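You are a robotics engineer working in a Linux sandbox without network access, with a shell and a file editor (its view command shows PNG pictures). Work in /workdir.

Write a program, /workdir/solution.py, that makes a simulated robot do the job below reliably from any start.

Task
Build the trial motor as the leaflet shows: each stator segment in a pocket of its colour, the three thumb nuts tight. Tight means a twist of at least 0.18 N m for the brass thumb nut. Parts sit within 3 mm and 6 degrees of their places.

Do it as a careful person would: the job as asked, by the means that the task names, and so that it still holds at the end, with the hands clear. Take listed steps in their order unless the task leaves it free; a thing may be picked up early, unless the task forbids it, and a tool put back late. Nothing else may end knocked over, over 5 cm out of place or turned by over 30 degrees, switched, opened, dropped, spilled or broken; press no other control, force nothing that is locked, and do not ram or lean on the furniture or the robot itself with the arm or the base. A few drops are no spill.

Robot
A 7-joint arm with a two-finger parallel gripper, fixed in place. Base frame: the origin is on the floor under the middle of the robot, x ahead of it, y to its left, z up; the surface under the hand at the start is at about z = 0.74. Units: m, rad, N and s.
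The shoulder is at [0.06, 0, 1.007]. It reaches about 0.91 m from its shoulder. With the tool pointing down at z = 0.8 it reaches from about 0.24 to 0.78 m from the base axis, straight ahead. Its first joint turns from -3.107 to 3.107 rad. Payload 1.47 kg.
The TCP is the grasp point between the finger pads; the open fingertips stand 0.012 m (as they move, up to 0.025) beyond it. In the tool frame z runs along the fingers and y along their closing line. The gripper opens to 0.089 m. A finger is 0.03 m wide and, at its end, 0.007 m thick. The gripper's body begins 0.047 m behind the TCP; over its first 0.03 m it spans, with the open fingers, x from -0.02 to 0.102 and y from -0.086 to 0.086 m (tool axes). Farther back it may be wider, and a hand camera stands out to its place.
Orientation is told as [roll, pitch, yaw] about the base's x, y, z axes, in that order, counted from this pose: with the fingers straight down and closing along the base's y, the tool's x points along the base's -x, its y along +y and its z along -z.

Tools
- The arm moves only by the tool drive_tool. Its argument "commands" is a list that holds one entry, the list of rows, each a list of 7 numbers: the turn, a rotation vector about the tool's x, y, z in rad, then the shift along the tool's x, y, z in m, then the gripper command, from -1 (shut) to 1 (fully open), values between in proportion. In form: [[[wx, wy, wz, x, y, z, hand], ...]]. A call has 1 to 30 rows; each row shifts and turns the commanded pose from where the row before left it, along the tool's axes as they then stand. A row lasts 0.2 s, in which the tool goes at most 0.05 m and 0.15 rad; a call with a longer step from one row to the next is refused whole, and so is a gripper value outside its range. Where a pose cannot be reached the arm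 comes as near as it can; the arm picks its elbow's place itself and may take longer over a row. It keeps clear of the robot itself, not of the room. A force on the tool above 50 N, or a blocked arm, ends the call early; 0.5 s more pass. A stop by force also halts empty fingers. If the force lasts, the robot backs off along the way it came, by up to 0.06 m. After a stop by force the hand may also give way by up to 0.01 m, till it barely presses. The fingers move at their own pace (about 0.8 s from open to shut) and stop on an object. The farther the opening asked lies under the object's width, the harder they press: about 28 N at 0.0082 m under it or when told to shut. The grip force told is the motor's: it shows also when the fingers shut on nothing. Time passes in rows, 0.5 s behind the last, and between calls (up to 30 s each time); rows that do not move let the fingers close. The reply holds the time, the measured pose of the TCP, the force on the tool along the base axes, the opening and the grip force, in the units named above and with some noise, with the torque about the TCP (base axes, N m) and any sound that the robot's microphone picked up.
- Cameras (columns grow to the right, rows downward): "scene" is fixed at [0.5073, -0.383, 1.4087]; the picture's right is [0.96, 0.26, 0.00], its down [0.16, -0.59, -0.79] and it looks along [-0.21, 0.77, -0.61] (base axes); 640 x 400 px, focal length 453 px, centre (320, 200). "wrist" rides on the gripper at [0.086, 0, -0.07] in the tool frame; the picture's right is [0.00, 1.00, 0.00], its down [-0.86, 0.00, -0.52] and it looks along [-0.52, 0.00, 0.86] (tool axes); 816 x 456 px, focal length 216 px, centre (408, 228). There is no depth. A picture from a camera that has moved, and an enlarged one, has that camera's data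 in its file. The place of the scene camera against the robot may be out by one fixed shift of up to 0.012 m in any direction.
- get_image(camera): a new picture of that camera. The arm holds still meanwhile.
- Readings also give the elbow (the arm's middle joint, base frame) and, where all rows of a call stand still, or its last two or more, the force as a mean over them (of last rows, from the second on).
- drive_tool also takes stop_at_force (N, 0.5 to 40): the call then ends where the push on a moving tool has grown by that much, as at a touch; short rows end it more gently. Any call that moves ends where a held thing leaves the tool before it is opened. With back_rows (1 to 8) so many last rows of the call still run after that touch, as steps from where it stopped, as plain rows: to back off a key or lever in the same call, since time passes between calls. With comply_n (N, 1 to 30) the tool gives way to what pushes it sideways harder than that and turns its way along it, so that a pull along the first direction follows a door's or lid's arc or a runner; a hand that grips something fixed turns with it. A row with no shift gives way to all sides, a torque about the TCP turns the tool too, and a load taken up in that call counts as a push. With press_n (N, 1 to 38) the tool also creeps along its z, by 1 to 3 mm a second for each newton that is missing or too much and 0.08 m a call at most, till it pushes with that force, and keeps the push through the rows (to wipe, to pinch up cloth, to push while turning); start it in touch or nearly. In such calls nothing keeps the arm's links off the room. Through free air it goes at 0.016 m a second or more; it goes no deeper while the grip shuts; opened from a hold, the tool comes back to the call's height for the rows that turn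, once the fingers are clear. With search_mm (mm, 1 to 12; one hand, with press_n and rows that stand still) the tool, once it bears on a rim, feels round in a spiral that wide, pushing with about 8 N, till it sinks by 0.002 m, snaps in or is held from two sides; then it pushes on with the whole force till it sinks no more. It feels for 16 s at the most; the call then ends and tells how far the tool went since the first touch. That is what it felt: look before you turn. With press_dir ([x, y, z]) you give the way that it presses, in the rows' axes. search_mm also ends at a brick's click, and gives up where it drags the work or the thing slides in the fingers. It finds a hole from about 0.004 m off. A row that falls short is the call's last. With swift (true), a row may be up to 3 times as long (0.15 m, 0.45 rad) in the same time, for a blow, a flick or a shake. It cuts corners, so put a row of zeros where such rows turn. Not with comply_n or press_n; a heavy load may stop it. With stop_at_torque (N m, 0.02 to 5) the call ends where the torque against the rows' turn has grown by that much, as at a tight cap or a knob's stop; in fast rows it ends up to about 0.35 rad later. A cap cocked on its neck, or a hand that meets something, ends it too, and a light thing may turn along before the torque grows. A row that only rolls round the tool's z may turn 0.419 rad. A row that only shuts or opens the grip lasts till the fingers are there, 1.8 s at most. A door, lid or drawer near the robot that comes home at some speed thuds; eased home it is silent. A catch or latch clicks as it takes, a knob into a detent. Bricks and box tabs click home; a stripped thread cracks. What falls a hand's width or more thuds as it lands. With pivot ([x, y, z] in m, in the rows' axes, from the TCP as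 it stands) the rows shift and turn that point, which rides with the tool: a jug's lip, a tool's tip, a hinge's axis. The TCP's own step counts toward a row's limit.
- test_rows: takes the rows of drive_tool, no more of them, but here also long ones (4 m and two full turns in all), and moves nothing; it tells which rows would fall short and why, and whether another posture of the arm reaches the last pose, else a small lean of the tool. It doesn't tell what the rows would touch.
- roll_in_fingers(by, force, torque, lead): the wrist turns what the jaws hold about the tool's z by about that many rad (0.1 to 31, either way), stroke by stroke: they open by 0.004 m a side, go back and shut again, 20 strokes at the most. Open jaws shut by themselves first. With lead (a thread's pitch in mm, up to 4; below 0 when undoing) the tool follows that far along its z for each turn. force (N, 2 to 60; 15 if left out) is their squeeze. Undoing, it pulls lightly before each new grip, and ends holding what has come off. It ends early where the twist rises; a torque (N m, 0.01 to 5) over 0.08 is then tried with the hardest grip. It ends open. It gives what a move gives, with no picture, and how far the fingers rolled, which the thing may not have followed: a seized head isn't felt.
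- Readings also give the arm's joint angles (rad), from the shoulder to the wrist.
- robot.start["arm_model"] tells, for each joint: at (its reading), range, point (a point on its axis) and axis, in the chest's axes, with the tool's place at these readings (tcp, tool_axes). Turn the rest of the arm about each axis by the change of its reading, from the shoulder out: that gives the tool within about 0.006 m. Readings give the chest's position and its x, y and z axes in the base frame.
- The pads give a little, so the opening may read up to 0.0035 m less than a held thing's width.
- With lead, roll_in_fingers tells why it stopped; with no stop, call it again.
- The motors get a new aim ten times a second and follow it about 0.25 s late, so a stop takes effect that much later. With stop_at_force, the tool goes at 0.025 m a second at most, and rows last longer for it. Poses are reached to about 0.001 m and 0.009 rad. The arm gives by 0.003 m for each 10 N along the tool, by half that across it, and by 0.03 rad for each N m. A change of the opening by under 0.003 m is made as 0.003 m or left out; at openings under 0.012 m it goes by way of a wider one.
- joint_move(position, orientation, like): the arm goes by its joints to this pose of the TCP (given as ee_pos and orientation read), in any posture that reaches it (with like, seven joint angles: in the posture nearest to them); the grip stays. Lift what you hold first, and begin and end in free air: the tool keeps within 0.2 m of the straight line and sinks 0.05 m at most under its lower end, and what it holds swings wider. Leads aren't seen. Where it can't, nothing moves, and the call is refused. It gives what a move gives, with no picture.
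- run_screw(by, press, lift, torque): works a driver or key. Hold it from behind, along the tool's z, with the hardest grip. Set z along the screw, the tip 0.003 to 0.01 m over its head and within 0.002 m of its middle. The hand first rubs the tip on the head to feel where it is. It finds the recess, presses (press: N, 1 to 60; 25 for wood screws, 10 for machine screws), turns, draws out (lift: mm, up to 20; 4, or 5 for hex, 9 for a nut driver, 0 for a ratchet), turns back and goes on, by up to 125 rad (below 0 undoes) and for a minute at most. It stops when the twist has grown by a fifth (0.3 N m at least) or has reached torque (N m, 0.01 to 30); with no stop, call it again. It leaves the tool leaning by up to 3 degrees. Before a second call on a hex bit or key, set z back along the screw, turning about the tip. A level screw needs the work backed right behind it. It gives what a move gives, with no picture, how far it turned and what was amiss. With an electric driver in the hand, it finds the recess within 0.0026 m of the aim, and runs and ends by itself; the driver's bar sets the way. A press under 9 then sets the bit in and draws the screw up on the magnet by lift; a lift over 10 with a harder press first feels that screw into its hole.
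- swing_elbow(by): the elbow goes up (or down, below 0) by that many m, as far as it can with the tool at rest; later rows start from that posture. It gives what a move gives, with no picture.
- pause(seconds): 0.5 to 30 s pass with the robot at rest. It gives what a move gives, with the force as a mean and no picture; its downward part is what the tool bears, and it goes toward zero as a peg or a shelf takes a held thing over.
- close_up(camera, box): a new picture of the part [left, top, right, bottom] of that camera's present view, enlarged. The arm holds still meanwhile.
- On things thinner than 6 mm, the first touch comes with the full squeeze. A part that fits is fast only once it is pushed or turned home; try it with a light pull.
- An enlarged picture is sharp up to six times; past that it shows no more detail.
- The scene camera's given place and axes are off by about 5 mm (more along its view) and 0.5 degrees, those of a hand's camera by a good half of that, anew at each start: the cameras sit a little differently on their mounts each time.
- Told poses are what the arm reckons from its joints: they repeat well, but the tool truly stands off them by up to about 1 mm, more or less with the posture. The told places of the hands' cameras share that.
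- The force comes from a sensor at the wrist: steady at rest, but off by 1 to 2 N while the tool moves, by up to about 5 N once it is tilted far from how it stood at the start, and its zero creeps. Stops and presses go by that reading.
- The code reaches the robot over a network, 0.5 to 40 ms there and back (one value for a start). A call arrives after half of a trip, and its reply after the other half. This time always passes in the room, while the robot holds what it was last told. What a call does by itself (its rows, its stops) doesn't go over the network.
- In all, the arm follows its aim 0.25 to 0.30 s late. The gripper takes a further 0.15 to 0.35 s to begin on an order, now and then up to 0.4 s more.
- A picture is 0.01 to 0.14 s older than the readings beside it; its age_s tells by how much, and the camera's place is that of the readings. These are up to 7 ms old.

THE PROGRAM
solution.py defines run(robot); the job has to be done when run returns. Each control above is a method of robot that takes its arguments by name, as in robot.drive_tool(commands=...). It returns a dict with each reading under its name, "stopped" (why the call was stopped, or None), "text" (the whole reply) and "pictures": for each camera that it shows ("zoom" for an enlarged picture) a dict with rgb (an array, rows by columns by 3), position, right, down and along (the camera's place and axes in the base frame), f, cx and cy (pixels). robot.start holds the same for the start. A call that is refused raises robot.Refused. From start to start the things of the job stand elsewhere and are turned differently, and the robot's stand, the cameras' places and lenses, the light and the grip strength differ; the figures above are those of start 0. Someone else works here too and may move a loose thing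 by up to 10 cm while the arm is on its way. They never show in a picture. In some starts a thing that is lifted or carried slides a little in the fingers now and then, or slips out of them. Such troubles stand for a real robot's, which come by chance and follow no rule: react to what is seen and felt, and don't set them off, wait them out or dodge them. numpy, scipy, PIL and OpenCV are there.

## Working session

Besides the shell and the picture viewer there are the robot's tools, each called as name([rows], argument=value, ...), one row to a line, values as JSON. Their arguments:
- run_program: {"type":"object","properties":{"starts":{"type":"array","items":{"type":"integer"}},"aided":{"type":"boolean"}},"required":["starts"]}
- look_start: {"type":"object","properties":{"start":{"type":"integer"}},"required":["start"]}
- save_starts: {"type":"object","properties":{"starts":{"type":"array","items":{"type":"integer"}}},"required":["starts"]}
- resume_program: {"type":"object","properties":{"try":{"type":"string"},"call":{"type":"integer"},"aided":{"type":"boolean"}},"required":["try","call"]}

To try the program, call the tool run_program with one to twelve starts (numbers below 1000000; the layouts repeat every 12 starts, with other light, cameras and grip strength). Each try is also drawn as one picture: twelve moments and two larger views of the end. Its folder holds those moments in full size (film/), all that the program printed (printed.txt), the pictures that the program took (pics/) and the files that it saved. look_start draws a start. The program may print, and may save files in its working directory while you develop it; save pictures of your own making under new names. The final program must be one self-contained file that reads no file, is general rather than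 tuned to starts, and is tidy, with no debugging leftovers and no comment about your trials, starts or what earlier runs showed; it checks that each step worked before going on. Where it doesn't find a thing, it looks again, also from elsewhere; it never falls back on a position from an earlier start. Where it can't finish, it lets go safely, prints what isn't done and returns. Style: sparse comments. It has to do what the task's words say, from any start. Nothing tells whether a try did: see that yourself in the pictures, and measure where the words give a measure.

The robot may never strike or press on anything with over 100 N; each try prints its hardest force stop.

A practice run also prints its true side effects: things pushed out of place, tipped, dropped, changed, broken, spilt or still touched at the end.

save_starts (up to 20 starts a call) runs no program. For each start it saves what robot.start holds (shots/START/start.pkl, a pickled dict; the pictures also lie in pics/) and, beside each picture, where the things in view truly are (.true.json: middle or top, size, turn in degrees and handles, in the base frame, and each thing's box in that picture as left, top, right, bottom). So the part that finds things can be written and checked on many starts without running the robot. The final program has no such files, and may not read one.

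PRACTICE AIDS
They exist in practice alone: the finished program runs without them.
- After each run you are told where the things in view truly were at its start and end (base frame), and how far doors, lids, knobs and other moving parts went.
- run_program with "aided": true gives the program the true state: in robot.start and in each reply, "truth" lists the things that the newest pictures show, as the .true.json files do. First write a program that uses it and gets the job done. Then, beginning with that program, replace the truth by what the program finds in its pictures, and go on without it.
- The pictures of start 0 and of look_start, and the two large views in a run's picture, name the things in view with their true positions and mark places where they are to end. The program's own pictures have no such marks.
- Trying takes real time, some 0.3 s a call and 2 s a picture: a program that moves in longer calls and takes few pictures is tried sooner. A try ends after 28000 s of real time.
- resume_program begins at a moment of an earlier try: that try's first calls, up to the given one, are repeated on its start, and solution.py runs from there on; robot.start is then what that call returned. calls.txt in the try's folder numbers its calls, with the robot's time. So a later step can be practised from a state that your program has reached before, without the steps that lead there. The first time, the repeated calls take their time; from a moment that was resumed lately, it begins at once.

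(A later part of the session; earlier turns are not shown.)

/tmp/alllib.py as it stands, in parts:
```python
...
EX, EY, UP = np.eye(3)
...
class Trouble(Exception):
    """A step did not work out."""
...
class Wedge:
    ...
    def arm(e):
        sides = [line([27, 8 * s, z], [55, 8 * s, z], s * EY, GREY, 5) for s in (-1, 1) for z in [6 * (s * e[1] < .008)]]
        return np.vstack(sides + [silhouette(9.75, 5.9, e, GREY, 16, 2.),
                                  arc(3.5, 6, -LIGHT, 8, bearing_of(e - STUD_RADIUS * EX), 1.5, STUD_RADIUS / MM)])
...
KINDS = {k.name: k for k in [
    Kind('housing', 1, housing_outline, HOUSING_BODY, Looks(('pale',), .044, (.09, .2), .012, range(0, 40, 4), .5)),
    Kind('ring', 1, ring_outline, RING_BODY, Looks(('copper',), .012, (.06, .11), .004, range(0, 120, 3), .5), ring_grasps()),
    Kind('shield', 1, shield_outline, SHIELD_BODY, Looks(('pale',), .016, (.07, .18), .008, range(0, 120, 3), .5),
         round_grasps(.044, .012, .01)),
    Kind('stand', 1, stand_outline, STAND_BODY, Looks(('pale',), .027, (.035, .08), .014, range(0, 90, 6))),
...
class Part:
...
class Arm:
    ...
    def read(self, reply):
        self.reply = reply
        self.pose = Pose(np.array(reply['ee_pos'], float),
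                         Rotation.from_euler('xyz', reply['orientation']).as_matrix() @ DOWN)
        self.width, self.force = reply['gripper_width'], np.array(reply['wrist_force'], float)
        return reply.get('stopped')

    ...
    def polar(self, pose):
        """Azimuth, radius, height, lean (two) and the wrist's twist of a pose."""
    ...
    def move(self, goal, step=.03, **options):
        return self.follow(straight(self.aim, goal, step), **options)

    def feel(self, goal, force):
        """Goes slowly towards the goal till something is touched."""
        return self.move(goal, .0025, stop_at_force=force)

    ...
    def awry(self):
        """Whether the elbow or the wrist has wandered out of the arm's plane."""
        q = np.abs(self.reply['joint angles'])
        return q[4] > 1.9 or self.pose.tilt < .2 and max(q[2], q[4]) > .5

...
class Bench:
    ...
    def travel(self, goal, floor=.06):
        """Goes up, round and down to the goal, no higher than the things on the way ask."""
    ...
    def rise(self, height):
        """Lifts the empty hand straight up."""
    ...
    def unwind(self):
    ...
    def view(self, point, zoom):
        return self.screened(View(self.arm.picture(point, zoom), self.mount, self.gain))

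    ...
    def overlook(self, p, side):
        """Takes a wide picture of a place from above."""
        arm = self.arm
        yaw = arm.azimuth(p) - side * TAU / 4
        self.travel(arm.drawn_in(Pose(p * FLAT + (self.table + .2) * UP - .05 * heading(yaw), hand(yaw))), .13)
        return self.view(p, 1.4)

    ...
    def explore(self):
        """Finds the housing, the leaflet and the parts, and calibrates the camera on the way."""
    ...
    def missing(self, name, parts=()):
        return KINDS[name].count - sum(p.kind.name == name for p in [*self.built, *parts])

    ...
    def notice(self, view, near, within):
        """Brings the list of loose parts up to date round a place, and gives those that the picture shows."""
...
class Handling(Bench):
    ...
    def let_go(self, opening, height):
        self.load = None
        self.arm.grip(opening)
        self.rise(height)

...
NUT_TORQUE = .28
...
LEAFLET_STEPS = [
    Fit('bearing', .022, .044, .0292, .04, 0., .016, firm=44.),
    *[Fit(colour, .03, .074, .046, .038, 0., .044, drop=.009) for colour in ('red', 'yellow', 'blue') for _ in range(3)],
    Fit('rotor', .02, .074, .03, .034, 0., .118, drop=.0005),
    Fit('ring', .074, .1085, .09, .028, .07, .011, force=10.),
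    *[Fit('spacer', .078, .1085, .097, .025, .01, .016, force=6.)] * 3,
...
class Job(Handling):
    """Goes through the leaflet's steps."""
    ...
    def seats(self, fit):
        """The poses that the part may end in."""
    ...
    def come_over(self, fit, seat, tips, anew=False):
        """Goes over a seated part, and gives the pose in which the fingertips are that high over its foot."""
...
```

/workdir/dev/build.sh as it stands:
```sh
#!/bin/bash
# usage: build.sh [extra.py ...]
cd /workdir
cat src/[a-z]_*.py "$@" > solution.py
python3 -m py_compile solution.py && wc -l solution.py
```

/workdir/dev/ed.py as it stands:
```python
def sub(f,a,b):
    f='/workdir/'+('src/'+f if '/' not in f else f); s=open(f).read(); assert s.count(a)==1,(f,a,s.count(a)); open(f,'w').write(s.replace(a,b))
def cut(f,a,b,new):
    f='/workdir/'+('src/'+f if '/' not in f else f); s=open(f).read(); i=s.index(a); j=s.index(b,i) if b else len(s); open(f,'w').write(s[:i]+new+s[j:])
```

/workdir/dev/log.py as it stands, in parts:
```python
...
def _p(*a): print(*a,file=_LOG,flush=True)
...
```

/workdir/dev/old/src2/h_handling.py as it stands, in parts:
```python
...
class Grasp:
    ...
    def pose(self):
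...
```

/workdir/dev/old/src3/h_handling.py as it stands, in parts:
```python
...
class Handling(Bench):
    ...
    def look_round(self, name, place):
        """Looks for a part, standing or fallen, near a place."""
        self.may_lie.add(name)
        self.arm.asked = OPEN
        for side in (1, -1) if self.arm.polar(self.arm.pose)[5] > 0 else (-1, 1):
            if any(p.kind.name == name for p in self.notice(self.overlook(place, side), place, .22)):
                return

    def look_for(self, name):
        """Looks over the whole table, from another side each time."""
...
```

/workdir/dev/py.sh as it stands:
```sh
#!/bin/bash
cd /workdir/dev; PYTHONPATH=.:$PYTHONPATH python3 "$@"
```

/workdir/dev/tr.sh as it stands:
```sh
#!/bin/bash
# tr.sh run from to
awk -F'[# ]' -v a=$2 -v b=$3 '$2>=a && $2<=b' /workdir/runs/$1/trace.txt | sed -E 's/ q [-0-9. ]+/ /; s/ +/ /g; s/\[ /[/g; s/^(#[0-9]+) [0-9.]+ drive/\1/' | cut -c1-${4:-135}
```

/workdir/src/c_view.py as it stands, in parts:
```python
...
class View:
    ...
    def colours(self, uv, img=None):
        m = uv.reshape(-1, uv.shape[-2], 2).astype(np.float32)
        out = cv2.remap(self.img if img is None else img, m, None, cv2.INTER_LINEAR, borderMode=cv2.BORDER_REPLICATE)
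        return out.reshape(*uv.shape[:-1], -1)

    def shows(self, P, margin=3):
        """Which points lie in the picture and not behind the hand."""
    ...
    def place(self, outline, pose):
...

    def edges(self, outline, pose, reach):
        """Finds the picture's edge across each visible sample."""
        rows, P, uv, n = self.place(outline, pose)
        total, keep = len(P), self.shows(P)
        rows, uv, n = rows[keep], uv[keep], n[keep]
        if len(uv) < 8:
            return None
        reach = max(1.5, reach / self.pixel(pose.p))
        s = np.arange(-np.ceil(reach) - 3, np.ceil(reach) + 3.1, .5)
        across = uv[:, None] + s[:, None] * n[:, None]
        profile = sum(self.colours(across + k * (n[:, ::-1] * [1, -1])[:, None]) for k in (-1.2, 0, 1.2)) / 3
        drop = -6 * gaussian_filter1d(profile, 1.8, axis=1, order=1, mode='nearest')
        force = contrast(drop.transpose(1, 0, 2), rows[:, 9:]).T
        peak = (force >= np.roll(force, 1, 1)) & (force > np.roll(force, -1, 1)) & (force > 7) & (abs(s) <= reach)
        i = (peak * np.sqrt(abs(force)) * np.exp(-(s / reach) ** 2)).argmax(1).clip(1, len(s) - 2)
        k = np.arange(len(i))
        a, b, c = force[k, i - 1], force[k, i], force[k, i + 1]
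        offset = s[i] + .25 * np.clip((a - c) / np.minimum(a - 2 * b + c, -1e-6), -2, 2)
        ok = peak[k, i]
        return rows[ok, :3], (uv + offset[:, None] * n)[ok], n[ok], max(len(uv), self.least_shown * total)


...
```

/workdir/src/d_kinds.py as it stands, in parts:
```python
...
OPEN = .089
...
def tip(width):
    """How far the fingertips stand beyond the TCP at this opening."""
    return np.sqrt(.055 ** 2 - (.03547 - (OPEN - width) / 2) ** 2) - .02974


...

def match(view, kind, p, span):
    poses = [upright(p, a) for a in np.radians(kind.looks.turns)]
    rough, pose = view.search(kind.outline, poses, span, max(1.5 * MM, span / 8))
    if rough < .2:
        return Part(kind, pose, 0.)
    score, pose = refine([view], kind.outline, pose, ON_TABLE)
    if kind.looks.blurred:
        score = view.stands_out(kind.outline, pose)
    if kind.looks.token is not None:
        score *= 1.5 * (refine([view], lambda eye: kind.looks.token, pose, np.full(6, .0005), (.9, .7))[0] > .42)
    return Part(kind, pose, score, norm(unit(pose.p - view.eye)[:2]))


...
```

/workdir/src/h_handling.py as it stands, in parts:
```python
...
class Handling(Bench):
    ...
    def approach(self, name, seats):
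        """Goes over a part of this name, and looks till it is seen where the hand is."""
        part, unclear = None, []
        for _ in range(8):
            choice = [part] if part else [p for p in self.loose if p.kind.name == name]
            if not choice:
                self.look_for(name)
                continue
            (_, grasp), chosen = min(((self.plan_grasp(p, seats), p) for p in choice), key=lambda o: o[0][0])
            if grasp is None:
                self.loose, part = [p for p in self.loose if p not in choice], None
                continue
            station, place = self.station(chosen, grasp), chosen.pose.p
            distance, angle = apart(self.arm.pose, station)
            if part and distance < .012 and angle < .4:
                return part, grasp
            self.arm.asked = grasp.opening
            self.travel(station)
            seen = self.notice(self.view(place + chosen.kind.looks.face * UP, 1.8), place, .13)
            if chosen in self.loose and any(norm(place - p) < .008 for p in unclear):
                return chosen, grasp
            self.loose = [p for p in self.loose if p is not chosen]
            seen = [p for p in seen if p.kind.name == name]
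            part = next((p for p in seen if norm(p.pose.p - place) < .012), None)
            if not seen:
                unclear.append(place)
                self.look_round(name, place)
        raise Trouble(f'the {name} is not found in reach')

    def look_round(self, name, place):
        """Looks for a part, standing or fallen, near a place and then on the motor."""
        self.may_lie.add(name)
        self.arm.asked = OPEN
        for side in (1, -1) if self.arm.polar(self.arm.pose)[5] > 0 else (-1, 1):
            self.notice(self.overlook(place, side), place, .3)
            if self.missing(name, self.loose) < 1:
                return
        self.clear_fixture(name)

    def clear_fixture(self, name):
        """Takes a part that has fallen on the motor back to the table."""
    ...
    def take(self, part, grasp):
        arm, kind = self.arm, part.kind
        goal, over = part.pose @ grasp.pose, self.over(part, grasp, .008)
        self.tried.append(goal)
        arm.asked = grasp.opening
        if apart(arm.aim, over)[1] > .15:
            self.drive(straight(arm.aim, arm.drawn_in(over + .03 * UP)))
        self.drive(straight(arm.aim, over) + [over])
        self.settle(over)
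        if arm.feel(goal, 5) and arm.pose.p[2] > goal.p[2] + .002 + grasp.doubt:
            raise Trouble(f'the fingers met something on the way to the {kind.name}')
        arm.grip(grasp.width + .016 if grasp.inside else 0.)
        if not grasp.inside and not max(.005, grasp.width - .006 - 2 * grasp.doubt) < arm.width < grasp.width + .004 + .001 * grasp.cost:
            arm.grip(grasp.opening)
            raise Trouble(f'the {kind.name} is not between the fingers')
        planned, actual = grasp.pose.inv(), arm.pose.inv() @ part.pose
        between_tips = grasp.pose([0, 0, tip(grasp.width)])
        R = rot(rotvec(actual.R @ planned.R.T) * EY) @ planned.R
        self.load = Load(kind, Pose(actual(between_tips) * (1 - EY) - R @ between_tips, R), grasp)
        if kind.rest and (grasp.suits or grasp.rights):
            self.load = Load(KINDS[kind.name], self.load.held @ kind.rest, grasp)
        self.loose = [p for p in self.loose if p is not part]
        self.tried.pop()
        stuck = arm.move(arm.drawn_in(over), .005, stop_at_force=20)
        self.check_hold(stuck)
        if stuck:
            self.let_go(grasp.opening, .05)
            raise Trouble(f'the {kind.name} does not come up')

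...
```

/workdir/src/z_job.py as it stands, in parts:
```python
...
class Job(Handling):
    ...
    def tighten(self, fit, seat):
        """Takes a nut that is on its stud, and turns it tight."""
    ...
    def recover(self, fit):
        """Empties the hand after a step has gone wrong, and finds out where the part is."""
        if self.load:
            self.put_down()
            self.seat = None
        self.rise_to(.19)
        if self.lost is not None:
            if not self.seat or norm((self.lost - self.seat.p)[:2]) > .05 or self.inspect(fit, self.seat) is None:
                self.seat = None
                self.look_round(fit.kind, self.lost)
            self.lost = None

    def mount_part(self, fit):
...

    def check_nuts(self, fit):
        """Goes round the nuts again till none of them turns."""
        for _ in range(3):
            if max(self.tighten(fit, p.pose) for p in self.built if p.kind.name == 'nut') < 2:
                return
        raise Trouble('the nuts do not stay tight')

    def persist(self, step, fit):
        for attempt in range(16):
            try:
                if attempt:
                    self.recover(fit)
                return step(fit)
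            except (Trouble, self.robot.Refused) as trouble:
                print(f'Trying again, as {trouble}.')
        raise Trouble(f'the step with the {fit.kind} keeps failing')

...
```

View /workdir/v/a.png

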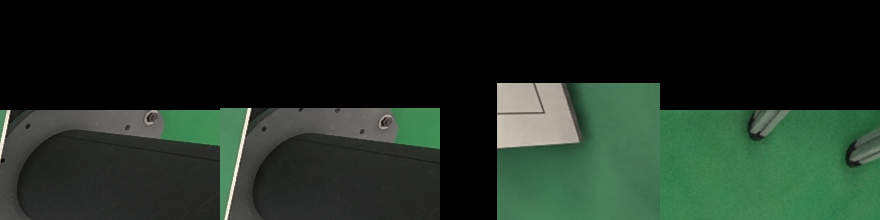

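```bash
cd /workdir; cp -r src dev/old/src7; cat > dev/e1.py <<'E'
from ed import *
sub('c_view.py','''    def edges(self, outline, pose, reach):''','''    def sharpness(self, outline, pose):
        """How much of the change in brightness across an outline comes within three pixels; for a glint it is little."""
        _, _, uv, n = self.place(outline, pose)
        profile = self.colours(uv[:, None] + np.arange(-6, 7)[:, None] * n[:, None])[..., :3].mean(-1)
        return np.median(abs(profile[:, 3:] - profile[:, :-3]).max(1) / (np.ptp(profile, axis=1) + 5))

    def edges(self, outline, pose, reach):''')
sub('e_calib.py' if 'def match(' in open('/workdir/src/e_calib.py').read() else 'd_kinds.py','''    if kind.looks.token is not None:''','''    elif kind.rest and 'pale' in kind.looks.masks:
        score *= view.shows(pose(kind.body)).mean() > .8 and view.sharpness(kind.outline, pose) > .45
    if kind.looks.token is not None:''')
sub('h_handling.py','''        """Looks for a part, standing or fallen, near a place and then on the motor."""
        self.may_lie.add(name)
        self.arm.asked = OPEN
        for side in (1, -1) if self.arm.polar(self.arm.pose)[5] > 0 else (-1, 1):
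            self.notice(self.overlook(place, side), place, .3)
            if self.missing(name, self.loose) < 1:
                return
        self.clear_fixture(name)
''','''        """Looks for a part, standing or fallen, near a place."""
        self.may_lie.add(name)
        self.arm.asked = OPEN
        for side in (1, -1) if self.arm.polar(self.arm.pose)[5] > 0 else (-1, 1):
            self.notice(self.overlook(place, side), place, .3)
            if self.missing(name, self.loose) < 1:
                return
''')
sub('z_job.py','''                self.look_round(fit.kind, self.lost)
''','''                self.look_round(fit.kind, self.lost)
                self.clear_fixture(fit.kind)
''')
sub('h_handling.py','''        if arm.feel(goal, 5) and arm.pose.p[2] > goal.p[2] + .002 + grasp.doubt:
            raise Trouble(f'the fingers met something on the way to the {kind.name}')
''','''        if arm.feel(goal + -grasp.doubt * UP, 5):
            if arm.pose.p[2] > goal.p[2] + .002 + grasp.doubt:
                raise Trouble(f'the fingers met something on the way to the {kind.name}')
            arm.move(arm.pose + (tip(grasp.width - 2 * grasp.doubt) - tip(arm.width) + .001) * UP)
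''')
E
dev/py.sh e1.py; grep -n "def match" -A16 src/*.py | head -30; dev/build.sh dev/log.py
```

```text
src/d_kinds.py:229:def match(view, kind, p, span):
src/d_kinds.py-230-    poses = [upright(p, a) for a in np.radians(kind.looks.turns)]
src/d_kinds.py-231-    rough, pose = view.search(kind.outline, poses, span, max(1.5 * MM, span / 8))
src/d_kinds.py-232-    if rough < .2:
src/d_kinds.py-233-        return Part(kind, pose, 0.)
src/d_kinds.py-234-    score, pose = refine([view], kind.outline, pose, ON_TABLE)
src/d_kinds.py-235-    if kind.looks.blurred:
src/d_kinds.py-236-        score = view.stands_out(kind.outline, pose)
src/d_kinds.py-237-    elif kind.rest and 'pale' in kind.looks.masks:
src/d_kinds.py-238-        score *= view.shows(pose(kind.body)).mean() > .8 and view.sharpness(kind.outline, pose) > .45
src/d_kinds.py-239-    if kind.looks.token is not None:
src/d_kinds.py-240-        score *= 1.5 * (refine([view], lambda eye: kind.looks.token, pose, np.full(6, .0005), (.9, .7))[0] > .42)
src/d_kinds.py-241-    return Part(kind, pose, score, norm(unit(pose.p - view.eye)[:2]))
src/d_kinds.py-242-
src/d_kinds.py-243-
src/d_kinds.py-244-def detect(view, table, kinds, wanted):
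src/d_kinds.py-245-    """Finds the parts of these kinds in one picture, at the places that are wanted."""
--
src/e_calib.py:1:def match_housing(view, p, turns, span):
src/e_calib.py-2-    """Finds the housing in a picture whose camera is not yet calibrated."""
src/e_calib.py-3-    poses = [upright(p + dz * UP, a) for a in turns for dz in (-.007, 0, .007)]
src/e_calib.py-4-    pose = view.search(housing_outline, poses, span, .002)[1]
src/e_calib.py-5-    return refine([view], housing_outline, pose, (.01, .01, .01, .02, .02, .1), (3, 2, 1.2, .7))
src/e_calib.py-6-
src/e_calib.py-7-
src/e_calib.py-8-def calibrate(views, housing, doubt):
src/e_calib.py-9-    """Fits the camera's mount and the housing's pose together to views from all round; doubt is that of its height."""
src/e_calib.py-10-    found = []
src/e_calib.py-11-    for view in views:
src/e_calib.py-12-        score, pose = match_housing(view, housing.p, [housing.yaw], .02)
2005 solution.py
```

run_program(starts=[1000,1001,1002,1003,1004,1005])

```text
start 1000: the program ran to its end; ended at 1516 s after 619 calls; force stops 0; side effects: none; picture: runs/043_start1000/film.png
truly, at the start (base frame, m): trial motor housing middle [0.484, 0.343, 0.794], turned -45.0 degrees; red stator segment middle [0.339, 0.413, 0.762], turned -72.0 degrees; yellow stator segment middle [0.213, 0.519, 0.762], turned -130.0 degrees; blue stator segment middle [0.324, 0.263, 0.762], turned -44.0 degrees; red stator segment middle [0.603, 0.466, 0.762], turned -136.0 degrees; yellow stator segment middle [0.193, 0.459, 0.762], turned -129.0 degrees; blue stator segment middle [0.103, 0.446, 0.762], turned 134.0 degrees; red stator segment middle [0.368, 0.565, 0.762], turned -141.0 degrees; yellow stator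 segment middle [0.489, 0.516, 0.762], turned 56.0 degrees; blue stator segment middle [0.324, 0.609, 0.762], turned 2.0 degrees; motor bearing middle [0.569, 0.418, 0.748], turned -106.0 degrees; motor bearing middle [0.386, 0.46, 0.748], turned 59.0 degrees; magnet rotor middle [0.874, 0.324, 0.799], turned -164.0 degrees; terminal ring middle [0.542, 0.129, 0.749], turned -55.0 degrees; three-armed end shield middle [0.704, 0.262, 0.749], turned -62.0 degrees; white spacer middle [0.724, -0.041, 0.748], turned -99.0 degrees
truly, at the end (base frame, m): trial motor housing middle [0.484, 0.343, 0.794], turned -45.0 degrees; red stator segment middle [0.514, 0.372, 0.792], turned -45.0 degrees; yellow stator segment middle [0.517, 0.32, 0.792], turned -125.0 degrees; blue stator segment middle [0.524, 0.347, 0.792], turned -85.0 degrees; red stator segment middle [0.446, 0.353, 0.792], turned 75.0 degrees; yellow stator segment middle [0.448, 0.326, 0.792], turned 115.0 degrees; blue stator segment middle [0.467, 0.307, 0.792], turned 155.0 degrees; red stator segment middle [0.495, 0.304, 0.792], turned -165.0 degrees; yellow stator segment middle [0.488, 0.384, 0.792], turned -5.0 degrees; blue stator segment middle [0.461, 0.376, 0.792], turned 35.0 degrees; motor bearing middle [0.485, 0.343, 0.852], turned -99.0 degrees; magnet rotor middle [0.485, 0.343, 0.819], turned -143.0 degrees; terminal ring middle [0.497, 0.339, 0.822], turned -45.0 degrees; three-armed end shield middle [0.497, 0.339, 0.843], turned -45.0 degrees; white spacer middle [0.418, 0.337, 0.826], turned 135.0 degrees; brass thumb nut middle [0.418, 0.337, 0.848], turned -154.0 degrees
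Trying again, as the red is not between the fingers.
The motor is built, and its nuts are tight.

start 1001: the program ran to its end; ended at 1835 s after 704 calls; force stops 0; side effects: none; picture: runs/043_start1001/film.png
truly, at the start (base frame, m): trial motor housing middle [0.449, 0.449, 0.794], turned -45.0 degrees; red stator segment middle [0.292, 0.509, 0.762], turned 128.0 degrees; yellow stator segment middle [0.173, 0.702, 0.762], turned 10.0 degrees; blue stator segment middle [0.401, 0.794, 0.762], turned 98.0 degrees; red stator segment middle [0.106, 0.622, 0.762], turned 162.0 degrees; yellow stator segment middle [0.337, 0.619, 0.762], turned 100.0 degrees; blue stator segment middle [0.476, 0.64, 0.762], turned -105.0 degrees; red stator segment middle [0.35, 0.386, 0.762], turned 20.0 degrees; yellow stator segment middle [0.324, 0.722, 0.762], turned 125.0 degrees; blue stator segment middle [0.127, 0.536, 0.762], turned -103.0 degrees; motor bearing middle [0.253, 0.399, 0.748], turned 95.0 degrees; motor bearing middle [0.361, 0.291, 0.748], turned -135.0 degrees; magnet rotor middle [0.853, 0.196, 0.764], turned -125.0 degrees; terminal ring middle [0.555, 0.22, 0.749], turned 35.0 degrees; three-armed end shield middle [0.708, 0.354, 0.749], turned 36.0 degrees; white spacer middle [0.651, 0.143, 0.748], turned -12.0 degrees
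truly, at the end (base frame, m): trial motor housing middle [0.449, 0.449, 0.794], turned -45.0 degrees; red stator segment middle [0.478, 0.478, 0.792], turned -45.0 degrees; blue stator segment middle [0.426, 0.482, 0.792], turned 35.0 degrees; red stator segment middle [0.46, 0.41, 0.792], turned -165.0 degrees; yellow stator segment middle [0.413, 0.432, 0.792], turned 115.0 degrees; blue stator segment middle [0.432, 0.412, 0.792], turned 155.0 degrees; red stator segment middle [0.41, 0.46, 0.792], turned 75.0 degrees; yellow stator segment middle [0.483, 0.425, 0.792], turned -124.0 degrees; blue stator segment middle [0.49, 0.453, 0.792], turned -85.0 degrees; motor bearing middle [0.449, 0.449, 0.852], turned 80.0 degrees; magnet rotor middle [0.449, 0.449, 0.819], turned 3.0 degrees; terminal ring middle [0.447, 0.462, 0.822], turned 75.0 degrees; three-armed end shield middle [0.447, 0.462, 0.843], turned 75.0 degrees; white spacer middle [0.487, 0.394, 0.826], turned 22.0 degrees; brass thumb nut middle [0.382, 0.443, 0.848], turned 162.0 degrees; brass thumb nut middle [0.487, 0.394, 0.848], turned -56.0 degrees
Trying again, as the spacer has left the fingers.
Trying again, as the nuts do not stay tight.
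The motor is built, and its nuts are tight.

start 1002: the program ran to its end; ended at 1740 s after 717 calls; force stops 0; side effects: none; picture: runs/043_start1002/film.png
truly, at the start (base frame, m): trial motor housing middle [0.378, 0.449, 0.794], turned -45.0 degrees; red stator segment middle [0.221, 0.427, 0.762], turned -35.0 degrees; yellow stator segment middle [0.294, 0.251, 0.762], turned -129.0 degrees; blue stator segment middle [0.015, 0.661, 0.762], turned -30.0 degrees; red stator segment middle [0.333, 0.675, 0.762], turned 76.0 degrees; yellow stator segment middle [0.175, 0.39, 0.762], turned -96.0 degrees; blue stator segment middle [0.445, 0.589, 0.762], turned 31.0 degrees; red stator segment middle [0.16, 0.811, 0.762], turned 131.0 degrees; yellow stator segment middle [0.258, 0.725, 0.762], turned 5.0 degrees; blue stator segment middle [0.484, 0.542, 0.762], turned -9.0 degrees; motor bearing middle [0.281, 0.346, 0.748], turned -173.0 degrees; motor bearing middle [0.16, 0.53, 0.748], turned 113.0 degrees; magnet rotor middle [0.788, 0.199, 0.764], turned -119.0 degrees; terminal ring middle [0.431, 0.208, 0.749], turned -177.0 degrees; three-armed end shield middle [0.573, 0.37, 0.749], turned -73.0 degrees; white spacer middle [0.724, 0.355, 0.748], turned -71.0 degrees
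truly, at the end (base frame, m): trial motor housing middle [0.378, 0.449, 0.794], turned -45.0 degrees; red stator segment middle [0.407, 0.477, 0.792], turned -45.0 degrees; yellow stator segment middle [0.382, 0.49, 0.792], turned -5.0 degrees; blue stator segment middle [0.418, 0.453, 0.792], turned -85.0 degrees; red stator segment middle [0.339, 0.459, 0.792], turned 75.0 degrees; yellow stator segment middle [0.412, 0.426, 0.792], turned -126.0 degrees; blue stator segment middle [0.355, 0.483, 0.792], turned 35.0 degrees; red stator segment middle [0.389, 0.41, 0.792], turned -165.0 degrees; yellow stator segment middle [0.341, 0.432, 0.792], turned 115.0 degrees; blue stator segment middle [0.361, 0.412, 0.792], turned 155.0 degrees; motor bearing middle [0.379, 0.449, 0.852], turned 90.0 degrees; magnet rotor middle [0.379, 0.449, 0.819], turned -140.0 degrees; terminal ring middle [0.37, 0.441, 0.822], turned -165.0 degrees; three-armed end shield middle [0.391, 0.445, 0.843], turned -45.0 degrees; white spacer middle [0.417, 0.394, 0.826], turned -52.0 degrees; white spacer middle [0.407, 0.51, 0.826], turned -75.0 degrees
Trying again, as the red has left the fingers.
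Trying again, as the red has left the fingers.
Trying again, as the rotor has left the fingers.
The motor is built, and its nuts are tight.

start 1003: the program ran to its end; ended at 1627 s after 684 calls; force stops 0; side effects: none; picture: runs/043_start1003/film.png
truly, at the start (base frame, m): trial motor housing middle [0.414, 0.414, 0.794], turned -45.0 degrees; red stator segment middle [0.238, 0.634, 0.762], turned 121.0 degrees; yellow stator segment middle [0.321, 0.57, 0.762], turned 26.0 degrees; blue stator segment middle [0.502, 0.554, 0.762], turned -83.0 degrees; red stator segment middle [0.313, 0.287, 0.762], turned -131.0 degrees; yellow stator segment middle [0.433, 0.667, 0.762], turned 62.0 degrees; blue stator segment middle [0.137, 0.629, 0.762], turned 50.0 degrees; red stator segment middle [0.281, 0.382, 0.762], turned 45.0 degrees; yellow stator segment middle [0.027, 0.658, 0.762], turned 42.0 degrees; blue stator segment middle [0.184, 0.516, 0.762], turned 130.0 degrees; motor bearing middle [0.035, 0.563, 0.748], turned 45.0 degrees; motor bearing middle [0.574, 0.285, 0.748], turned 141.0 degrees; magnet rotor middle [0.69, 0.284, 0.799], turned -120.0 degrees; terminal ring middle [0.47, 0.207, 0.749], turned -30.0 degrees; three-armed end shield middle [0.606, 0.422, 0.749], turned -113.0 degrees; white spacer middle [0.645, 0.137, 0.748], turned 85.0 degrees
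truly, at the end (base frame, m): trial motor housing middle [0.414, 0.414, 0.794], turned -45.0 degrees; red stator segment middle [0.443, 0.443, 0.792], turned -45.0 degrees; blue stator segment middle [0.455, 0.418, 0.792], turned -85.0 degrees; red stator segment middle [0.424, 0.374, 0.792], turned -165.0 degrees; yellow stator segment middle [0.447, 0.391, 0.792], turned -125.0 degrees; blue stator segment middle [0.391, 0.447, 0.792], turned 35.0 degrees; red stator segment middle [0.373, 0.424, 0.792], turned 75.0 degrees; yellow stator segment middle [0.417, 0.455, 0.792], turned -5.0 degrees; motor bearing middle [0.414, 0.414, 0.852], turned 7.0 degrees; magnet rotor middle [0.414, 0.414, 0.819], turned -92.0 degrees; terminal ring middle [0.426, 0.411, 0.822], turned -45.0 degrees; three-armed end shield middle [0.404, 0.405, 0.843], turned -165.0 degrees; white spacer middle [0.453, 0.359, 0.826], turned 41.0 degrees; brass thumb nut middle [0.442, 0.474, 0.848], turned 98.0 degrees; brass thumb nut middle [0.452, 0.359, 0.848], turned 97.0 degrees; brass thumb nut middle [0.347, 0.408, 0.848], turned -86.0 degrees
Trying again, as the yellow has left the fingers.
Trying again, as the blue has left the fingers.
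Trying again, as the spacer has left the fingers.
Trying again, as the spacer has left the fingers.
The motor is built, and its nuts are tight.

start 1004: the program ran to its end; ended at 1578 s after 650 calls; force stops 0; side effects: none; picture: runs/043_start1004/film.png
truly, at the start (base frame, m): trial motor housing middle [0.535, 0.15, 0.794], turned -90.0 degrees; red stator segment middle [0.391, 0.238, 0.762], turned -167.0 degrees; yellow stator segment middle [0.393, 0.515, 0.762], turned -66.0 degrees; blue stator segment middle [0.7, 0.511, 0.762], turned -126.0 degrees; red stator segment middle [0.398, 0.361, 0.762], turned 118.0 degrees; yellow stator segment middle [0.412, 0.446, 0.762], turned 128.0 degrees; blue stator segment middle [0.329, 0.266, 0.762], turned -111.0 degrees; red stator segment middle [0.507, 0.293, 0.762], turned -22.0 degrees; yellow stator segment middle [0.616, 0.442, 0.762], turned 127.0 degrees; blue stator segment middle [0.601, 0.291, 0.762], turned -130.0 degrees; motor bearing middle [0.691, 0.343, 0.748], turned -75.0 degrees; motor bearing middle [0.578, 0.366, 0.748], turned 47.0 degrees; magnet rotor middle [0.367, 0.045, 0.799], turned 28.0 degrees; terminal ring middle [0.463, -0.117, 0.749], turned 2.0 degrees; three-armed end shield middle [0.643, -0.043, 0.749], turned -118.0 degrees; white spacer middle [0.538, -0.228, 0.748], turned -30.0 degrees
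truly, at the end (base frame, m): trial motor housing middle [0.535, 0.15, 0.794], turned -90.0 degrees; red stator segment middle [0.515, 0.185, 0.792], turned 30.0 degrees; yellow stator segment middle [0.542, 0.11, 0.792], turned -170.0 degrees; red stator segment middle [0.514, 0.114, 0.792], turned 150.0 degrees; yellow stator segment middle [0.496, 0.164, 0.792], turned 70.0 degrees; blue stator segment middle [0.497, 0.136, 0.792], turned 110.0 degrees; red stator segment middle [0.576, 0.15, 0.792], turned -92.0 degrees; blue stator segment middle [0.566, 0.124, 0.792], turned -130.0 degrees; motor bearing middle [0.536, 0.15, 0.852], turned -112.0 degrees; magnet rotor middle [0.536, 0.15, 0.819], turned 42.0 degrees; terminal ring middle [0.541, 0.161, 0.822], turned 30.0 degrees; three-armed end shield middle [0.542, 0.138, 0.843], turned -90.0 degrees; white spacer middle [0.484, 0.193, 0.826], turned -172.0 degrees; brass thumb nut middle [0.523, 0.084, 0.848], turned -173.0 degrees; brass thumb nut middle [0.484, 0.193, 0.848], turned 142.0 degrees; brass thumb nut middle [0.598, 0.173, 0.848], turned -174.0 degrees
Trying again, as the spacer has left the fingers.
Trying again, as the arm was stopped: the arm fell short.
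Trying again, as the arm was stopped: the arm fell short.
Trying again, as the bearing has left the fingers.
Trying again, as the nut has left the fingers.
The motor is built, and its nuts are tight.

start 1005: the program ran to its end; ended at 1444 s after 582 calls; force stops 0; side effects: none; picture: runs/043_start1005/film.png
truly, at the start (base frame, m): trial motor housing middle [0.449, 0.308, 0.794], turned -45.0 degrees; red stator segment middle [0.539, 0.501, 0.762], turned -23.0 degrees; yellow stator segment middle [0.202, 0.599, 0.762], turned 13.0 degrees; blue stator segment middle [0.313, 0.519, 0.762], turned 129.0 degrees; red stator segment middle [0.581, 0.423, 0.762], turned 39.0 degrees; yellow stator segment middle [0.242, 0.504, 0.762], turned 30.0 degrees; blue stator segment middle [0.124, 0.418, 0.762], turned -175.0 degrees; red stator segment middle [0.119, 0.577, 0.762], turned 20.0 degrees; yellow stator segment middle [0.392, 0.448, 0.762], turned -146.0 degrees; blue stator segment middle [0.194, 0.341, 0.762], turned 38.0 degrees; motor bearing middle [0.151, 0.507, 0.748], turned 105.0 degrees; motor bearing middle [0.341, 0.206, 0.748], turned 152.0 degrees; magnet rotor middle [0.64, -0.07, 0.799], turned 6.0 degrees; terminal ring middle [0.474, 0.077, 0.749], turned -10.0 degrees; three-armed end shield middle [0.658, 0.209, 0.749], turned -29.0 degrees; white spacer middle [0.709, 0.092, 0.748], turned 141.0 degrees
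truly, at the end (base frame, m): trial motor housing middle [0.449, 0.308, 0.794], turned -45.0 degrees; red stator segment middle [0.477, 0.336, 0.792], turned -45.0 degrees; yellow stator segment middle [0.453, 0.348, 0.792], turned -5.0 degrees; blue stator segment middle [0.431, 0.27, 0.792], turned 155.0 degrees; red stator segment middle [0.46, 0.269, 0.792], turned -165.0 degrees; yellow stator segment middle [0.412, 0.291, 0.792], turned 115.0 degrees; blue stator segment middle [0.425, 0.342, 0.792], turned 35.0 degrees; red stator segment middle [0.41, 0.318, 0.792], turned 75.0 degrees; yellow stator segment middle [0.482, 0.285, 0.792], turned -125.0 degrees; blue stator segment middle [0.489, 0.311, 0.792], turned -85.0 degrees; motor bearing middle [0.449, 0.308, 0.852], turned 151.0 degrees; magnet rotor middle [0.449, 0.308, 0.819], turned 49.0 degrees; terminal ring middle [0.447, 0.319, 0.822], turned 75.0 degrees; three-armed end shield middle [0.462, 0.304, 0.843], turned -45.0 degrees; white spacer middle [0.488, 0.253, 0.826], turned 156.0 degrees; brass thumb nut middle [0.382, 0.302, 0.848], turned 22.0 degrees
The motor is built, and its nuts are tight.
```

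```bash
cd /workdir; grep -n -- "---- nut" runs/043_start1001/log.txt | head -1; awk '/---- nut/{f=1} f' runs/043_start1001/log.txt | cut -c1-150 | grep -v "notice\|approach\|take \|measure_load" | tail -62; grep -B6 -A6 "fell short" runs/043_start1004/log.txt | cut -c1-170
```

```text
164:#529 ---- nut
   roll 13.003 5 [486.7 394.2 870.9]
   !! #545 roll_in_fingers the twist at the wrist rose to the torque asked for
   roll 11.694 6 [486.7 394.7 870.4]
#545 t1054 turn 37.7
#548 t1056 inspect nut 0.77 high -0.7 
#552 ---- nut
#562 t1078 foot 105.9 F[-0.5 -0.1  1. ]
   roll 13.003 5 [382.5 443.4 875.7]
   roll 13.003 5 [381.5 443.1 869.7]
   !! #569 roll_in_fingers the twist at the wrist rose to the torque asked for
   roll 10.245 6 [381.7 442.8 872.5]
#569 t1239 turn 36.3
#572 t1241 inspect nut 0.84 high -0.1 
   joint_move #576 [ 0.7  0.1  0.1  1.7 -0.   1.3 -1.3]
#578 ---- nut
#591 t1275 put_down nut100(699,163) q[-0.1  0.6 -0.5]
#604 t1294 foot 105.9 F[-0.7 -0.6  0.6]
   roll 13.003 6 [476.5 510.2 875.9]
   roll 13.003 6 [476.9 510.  870. ]
   roll 13.003 6 [476.6 510.4 871.2]
   !! #612 roll_in_fingers the twist at the wrist rose to the torque asked for
   roll 0.017 2 [478.4 508.7 872.4]
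#612 t1464 turn 39.0
#615 t1467 inspect nut 0.83 high -0.5 
   !! #625 roll_in_fingers the twist at the wrist rose to the torque asked for
   roll 0.017 2 [487.2 394.1 870.4]
#625 t1494 turn 0.0
   !! #631 roll_in_fingers the twist at the wrist rose to the torque asked for
   roll 2.496 5 [382.6 443.6 869.9]
#631 t1538 turn 2.5
   joint_move #636 [ 0.9  0.1  0.   1.7 -0.   1.3 -2. ]
   !! #643 roll_in_fingers the twist at the wrist rose to the torque asked for
   roll 0.017 2 [476.8 508.8 869. ]
#643 t1568 turn 0.0
   !! #649 roll_in_fingers the twist at the wrist rose to the torque asked for
   roll 0.017 2 [486.6 392.9 870.1]
#649 t1588 turn 0.0
   !! #655 roll_in_fingers the twist at the wrist rose to the torque asked for
   roll 5.323 7 [381.8 443.1 869.9]
#655 t1647 turn 5.3
   !! #661 roll_in_fingers the twist at the wrist rose to the torque asked for
   roll 0.017 2 [476.8 509.9 870.3]
#661 t1667 turn 0.0
   !! #667 roll_in_fingers the twist at the wrist rose to the torque asked for
   roll 0.017 2 [487.3 394.9 869.6]
#667 t1688 turn 0.0
   !! #673 roll_in_fingers the twist at the wrist rose to the torque asked for
   roll 2.513 6 [382.  443.5 870.3]
#673 t1742 turn 2.5
   !! #680 roll_in_fingers the twist at the wrist rose to the torque asked for
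   roll 0.017 2 [476.9 510.2 870.4]
#680 t1763 turn 0.0
   !! #687 roll_in_fingers the twist at the wrist rose to the torque asked for
   roll 0.017 2 [486.9 393.7 870.2]
#687 t1786 turn 0.0
   !! #693 roll_in_fingers the twist at the wrist rose to the torque asked for
   roll 0.017 2 [382.1 443.6 870.7]
#693 t1807 turn 0.0
   !! #701 roll_in_fingers the twist at the wrist rose to the torque asked for
   roll 0.367 2 [476.3 509.9 869.2]
#701 t1831 turn 0.4
cpu 52
#378 t663 put_down spa100(515,-219) q[ 1.   0.2 -0.9]
#380 t667 notice spa100(514,-219) | 7
#380 t667 approach spa100(514,-219) lean 0.00 tw 0.0 cost 0.0 open 31 suits 1 rights () 
#385 t674 take w13.9 F[-0.1  0.2  0.1] q[ 1.   2.2 -2.5]
   ~~ #386 out of reach, approached as far as the arm can: row 15 (row 15: joint 6 at its end (1 is at the shoulder); short by 0.02 m and 0.035 rad)
   ~~ #387 out of reach, approached as far as the arm can: row 4 (row 4: joint 6 at its end (1 is at the shoulder); short by 0.013 m and 0.122 rad)
#387 t680 put_down RAISES the arm was stopped: the arm fell short [598.1 158.5 899.9] w13.9
#392 t692 put_down spa100(545,0) q[ 0.6  2.6 -1.2]
#393 ---- spacer
   joint_move #395 [-0.1  0.   0.1  1.8 -0.   1.3  1.6]
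#397 t705 notice shi89(643,-29) spa100(544,0) | 7
#397 t705 approach spa100(544,0) lean 0.00 tw 1.6 cost 0.0 open 31 suits 1 rights () 
#402 t712 take w13.9 F[ 0.3  0.  -0.1] q[ 0.1 -0.1  1.6]
```

```bash
cd /workdir; cat > dev/e1.py <<'E'
from ed import *
sub('h_handling.py','''            self.travel(station)
            seen =''','''            self.travel(station)
            if self.arm.awry():
                self.unwind()
                self.travel(station)
            seen =''')
E
dev/py.sh e1.py; cat dev/resume.sh; cat dev/x1.py | head -40; dev/tr.sh 043_start1001 626 632 | cut -c1-220; tail -1 runs/043_start1001/states.txt | cut -c1-20
```

```text
#!/bin/bash
# usage: resume.sh run call [stop_after] [extra.py]: builds a solution that carries on from the state saved at that call
cd /workdir
echo "STATE=_json.loads('''$(grep "^$2 " runs/$1/states.txt | tail -1 | cut -d' ' -f2-)'''); FIRST=$2; STOP_AFTER=${3:-99}" > /tmp/state.py
dev/build.sh dev/log.py /tmp/state.py $4


def _tell(s,txt):
    s.view(s.housing.p+.12*UP,2.5)
    _p(txt,s.arm.pose.p*1e3,s.arm.force,[(t['name'][:9],(np.array(t['centre'])*1e3).tolist(),t['tilt']) for t in s.robot.truth if 'bearing' in t['name'] or 'rotor' in t['name']])
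def _remember(s): pass
Job.remember_fixture=_remember
def _exp(s):
    s.explore(); arm=s.arm; arm.asked=0.015
    fit=LEAFLET_STEPS[16]; seat=upright(s.housing.p+fit.home*UP)
    goal=Pose(seat.p+(.018+.007+tip(.032))*UP,hand(arm.pose.yaw+TAU/4))
    arm.grip(.05); s.travel(goal+.025*UP); s.settle(goal+.025*UP); arm.feel(goal,4); _tell(s,'round')
    arm.grip(0.); _tell(s,'gripped')
    for k in range(7):
        arm.move(arm.aim+.004*UP); _tell(s,'up')
    raise SystemExit
Job.build=_exp
#626 1 [487.2 394.1 870.4] [-0.2 0. 138.6] F [-0.7 -0.4 0.1] T [4. -10. 2.] w39.6 g0 
#627 5 [486.9 394.2 940.7] [-0.2 0. 138.6] F [-0.6 -0.5 0.1] T [5. -8. 2.] w40.0 g0 
#628 1 [486.9 394.3 940.3] [-0.2 0. 138.6] F [-0.7 -0.4 0.1] T [4. -10. 1.] w40.0 g0 
#629 9 [381.7 442.9 893.4] [-0.1 0. 150.1] F [-0.6 -0.4 0.4] T [3. -7. 2.] w40.0 g0 
#630 10 [381.8 443.3 870.1] [-0.1 0. 150.1] F [-0.4 -0.8 0.4] T [10. -6. 2.] w39.6 g0 
#631 1538.5 roll_ 0 [382.6 443.6 869.9] [0.1 -0.1 -1.9] F [-1. -0.5 0.5] T [6. -14. 1.] w38.8 g0 the twist at the wrist rose to the tor
#632 1 [382.7 443.5 869.9] [0.1 -0.1 -1.9] F [-1. -0.5 0.3] T [6. -14. 1.] w38.8 g0 
578 {"mount": [-0.00
```

```bash
cd /workdir; cat > dev/x2.py <<'E'


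def _tell(s,txt,seat):
    s.view(seat.p,2.5)
    _p(txt,[((np.array(t['centre'])*1e3).tolist(),t['yaw']) for t in s.robot.truth if 'nut' in t['name']])
def _remember(s): pass
Job.remember_fixture=_remember
def _exp(s):
    s.explore(); arm=s.arm; arm.asked=.04
    fit=LEAFLET_STEPS[-1]; s.built.append(Part(KINDS['nut'],s.seats(fit)[0]))
    seat=s.built[-2].pose; s.rise(.07)
    for k in range(4):
        goal=s.come_over(fit,seat,.006); _tell(s,'before',seat); arm.feel(goal,5)
        r=s.robot.roll_in_fingers(by=13.,force=15.,torque=NUT_TORQUE,lead=1.); arm.read(r); arm.aim=arm.pose; arm.asked=arm.width
        _p(r['text'][:900] if k==0 else r['stopped'],{k:v for k,v in r.items() if k in ('fingers rolled','strokes')}, list(r.keys()) if k==0 else '')
        s.let_go(.04,.07); _tell(s,'after',seat)
    raise SystemExit
Job.build=_exp
E
dev/resume.sh 043_start1001 578 99 dev/x2.py
```

```text
2027 solution.py
```

resume_program(try="043_start1001", call=626, aided=true)

```text
start 1001: the program ran to its end; ended at 1584 s after 35 calls; force stops 0; side effects: none; picture: runs/044_start1001/film.png
truly, at the start (base frame, m): trial motor housing middle [0.449, 0.449, 0.794], turned -45.0 degrees; red stator segment middle [0.292, 0.509, 0.762], turned 128.0 degrees; yellow stator segment middle [0.173, 0.702, 0.762], turned 10.0 degrees; blue stator segment middle [0.401, 0.794, 0.762], turned 98.0 degrees; red stator segment middle [0.106, 0.622, 0.762], turned 162.0 degrees; yellow stator segment middle [0.337, 0.619, 0.762], turned 100.0 degrees; blue stator segment middle [0.476, 0.64, 0.762], turned -105.0 degrees; red stator segment middle [0.35, 0.386, 0.762], turned 20.0 degrees; yellow stator segment middle [0.324, 0.722, 0.762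], turned 125.0 degrees; blue stator segment middle [0.127, 0.536, 0.762], turned -103.0 degrees; motor bearing middle [0.253, 0.399, 0.748], turned 95.0 degrees; motor bearing middle [0.361, 0.291, 0.748], turned -135.0 degrees; magnet rotor middle [0.853, 0.196, 0.764], turned -125.0 degrees; terminal ring middle [0.555, 0.22, 0.749], turned 35.0 degrees; three-armed end shield middle [0.708, 0.354, 0.749], turned 36.0 degrees; white spacer middle [0.651, 0.143, 0.748], turned -12.0 degrees
truly, at the end (base frame, m): trial motor housing middle [0.449, 0.449, 0.794], turned -45.0 degrees; red stator segment middle [0.478, 0.478, 0.792], turned -45.0 degrees; red stator segment middle [0.46, 0.41, 0.792], turned -165.0 degrees; yellow stator segment middle [0.413, 0.432, 0.792], turned 115.0 degrees; blue stator segment middle [0.432, 0.412, 0.792], turned 155.0 degrees; red stator segment middle [0.41, 0.46, 0.792], turned 75.0 degrees; yellow stator segment middle [0.483, 0.425, 0.792], turned -124.0 degrees; blue stator segment middle [0.49, 0.453, 0.792], turned -85.0 degrees; motor bearing middle [0.449, 0.449, 0.852], turned 80.0 degrees; magnet rotor middle [0.449, 0.449, 0.819], turned 3.0 degrees; terminal ring middle [0.447, 0.462, 0.822], turned 75.0 degrees; three-armed end shield middle [0.447, 0.462, 0.843], turned 75.0 degrees; white spacer middle [0.382, 0.443, 0.826], turned -57.0 degrees; white spacer middle [0.478, 0.509, 0.826], turned 75.0 degrees; brass thumb nut middle [0.382, 0.443, 0.848], turned 166.0 degrees; brass thumb nut middle [0.487, 0.394, 0.848], turned -55.0 degrees
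```

```bash
cd /workdir; cut -c1-1100 runs/044_start1001/log.txt; dev/build.sh
```

```text
before []
   !! #584 roll_in_fingers the twist at the wrist rose to the torque asked for
   roll 0.995 2 [381.8 443.1 870. ]
t: 1517.6
ee_pos: [0.3818, 0.4431, 0.87]
orientation: [0.0, 0.004, 2.607]
wrist_force: [-0.6, -0.5, 0.0]
mean force: [-0.8, -0.46, 0.11]
ft_torque: [0.06, -0.08, 0.02]
gripper_width: 0.0388
gripper_force: 0.0
joint angles: [0.935, 0.361, 0.009, 1.862, -0.009, 0.92, 1.484]
elbow: [0.15, 0.123, 1.263]
chest position: [0.0001, -0.0001, 1.0072]
chest axes: [[1.0, 0.0, 0.0], [0.0, 1.0, 0.0], [0.0, 0.0, 1.0]]
fingers rolled: 0.995
strokes: 2
stopped: the twist at the wrist rose to the torque asked for {'fingers rolled': 0.995, 'strokes': 2} ['stopped', 'text', 't', 'ee_pos', 'orientation', 'wrist_force', 'mean force', 'ft_torque', 'gripper_width', 'gripper_force', 'joint angles', 'elbow', 'chest position', 'chest axes', 'fingers rolled', 'strokes', 'truth', 'pictures']
after []
before []
   !! #594 roll_in_fingers the twist at the wrist rose to the torque asked for
   roll 0.506 2 [382.1 443.1 870.6]
the twist at the wrist rose to the torque asked for {'fingers rolled': 0.506, 'strokes': 2} 
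after []
before []
   !! #602 roll_in_fingers the twist at the wrist rose to the torque asked for
   roll 0.017 2 [381.9 443.3 871. ]
the twist at the wrist rose to the torque asked for {'fingers rolled': 0.017, 'strokes': 2} 
after []
before []
   !! #610 roll_in_fingers the twist at the wrist rose to the torque asked for
   roll 0.017 2 [382.4 442.9 869.7]
the twist at the wrist rose to the torque asked for {'fingers rolled': 0.017, 'strokes': 2} 
after []
cpu 1
1909 solution.py
```

```bash
cd /workdir; cat > dev/e1.py <<'E'
from ed import *
cut('z_job.py','    def check_nuts','    def persist','''    def check_nuts(self, fit):
        """Brings each nut to its torque once more, now that all three bear on the shield."""
        for part in self.built:
            if part.kind.name == 'nut':
                self.tighten(fit, part.pose)

''')
E
dev/py.sh e1.py; dev/build.sh dev/log.py
```

```text
2007 solution.py
```

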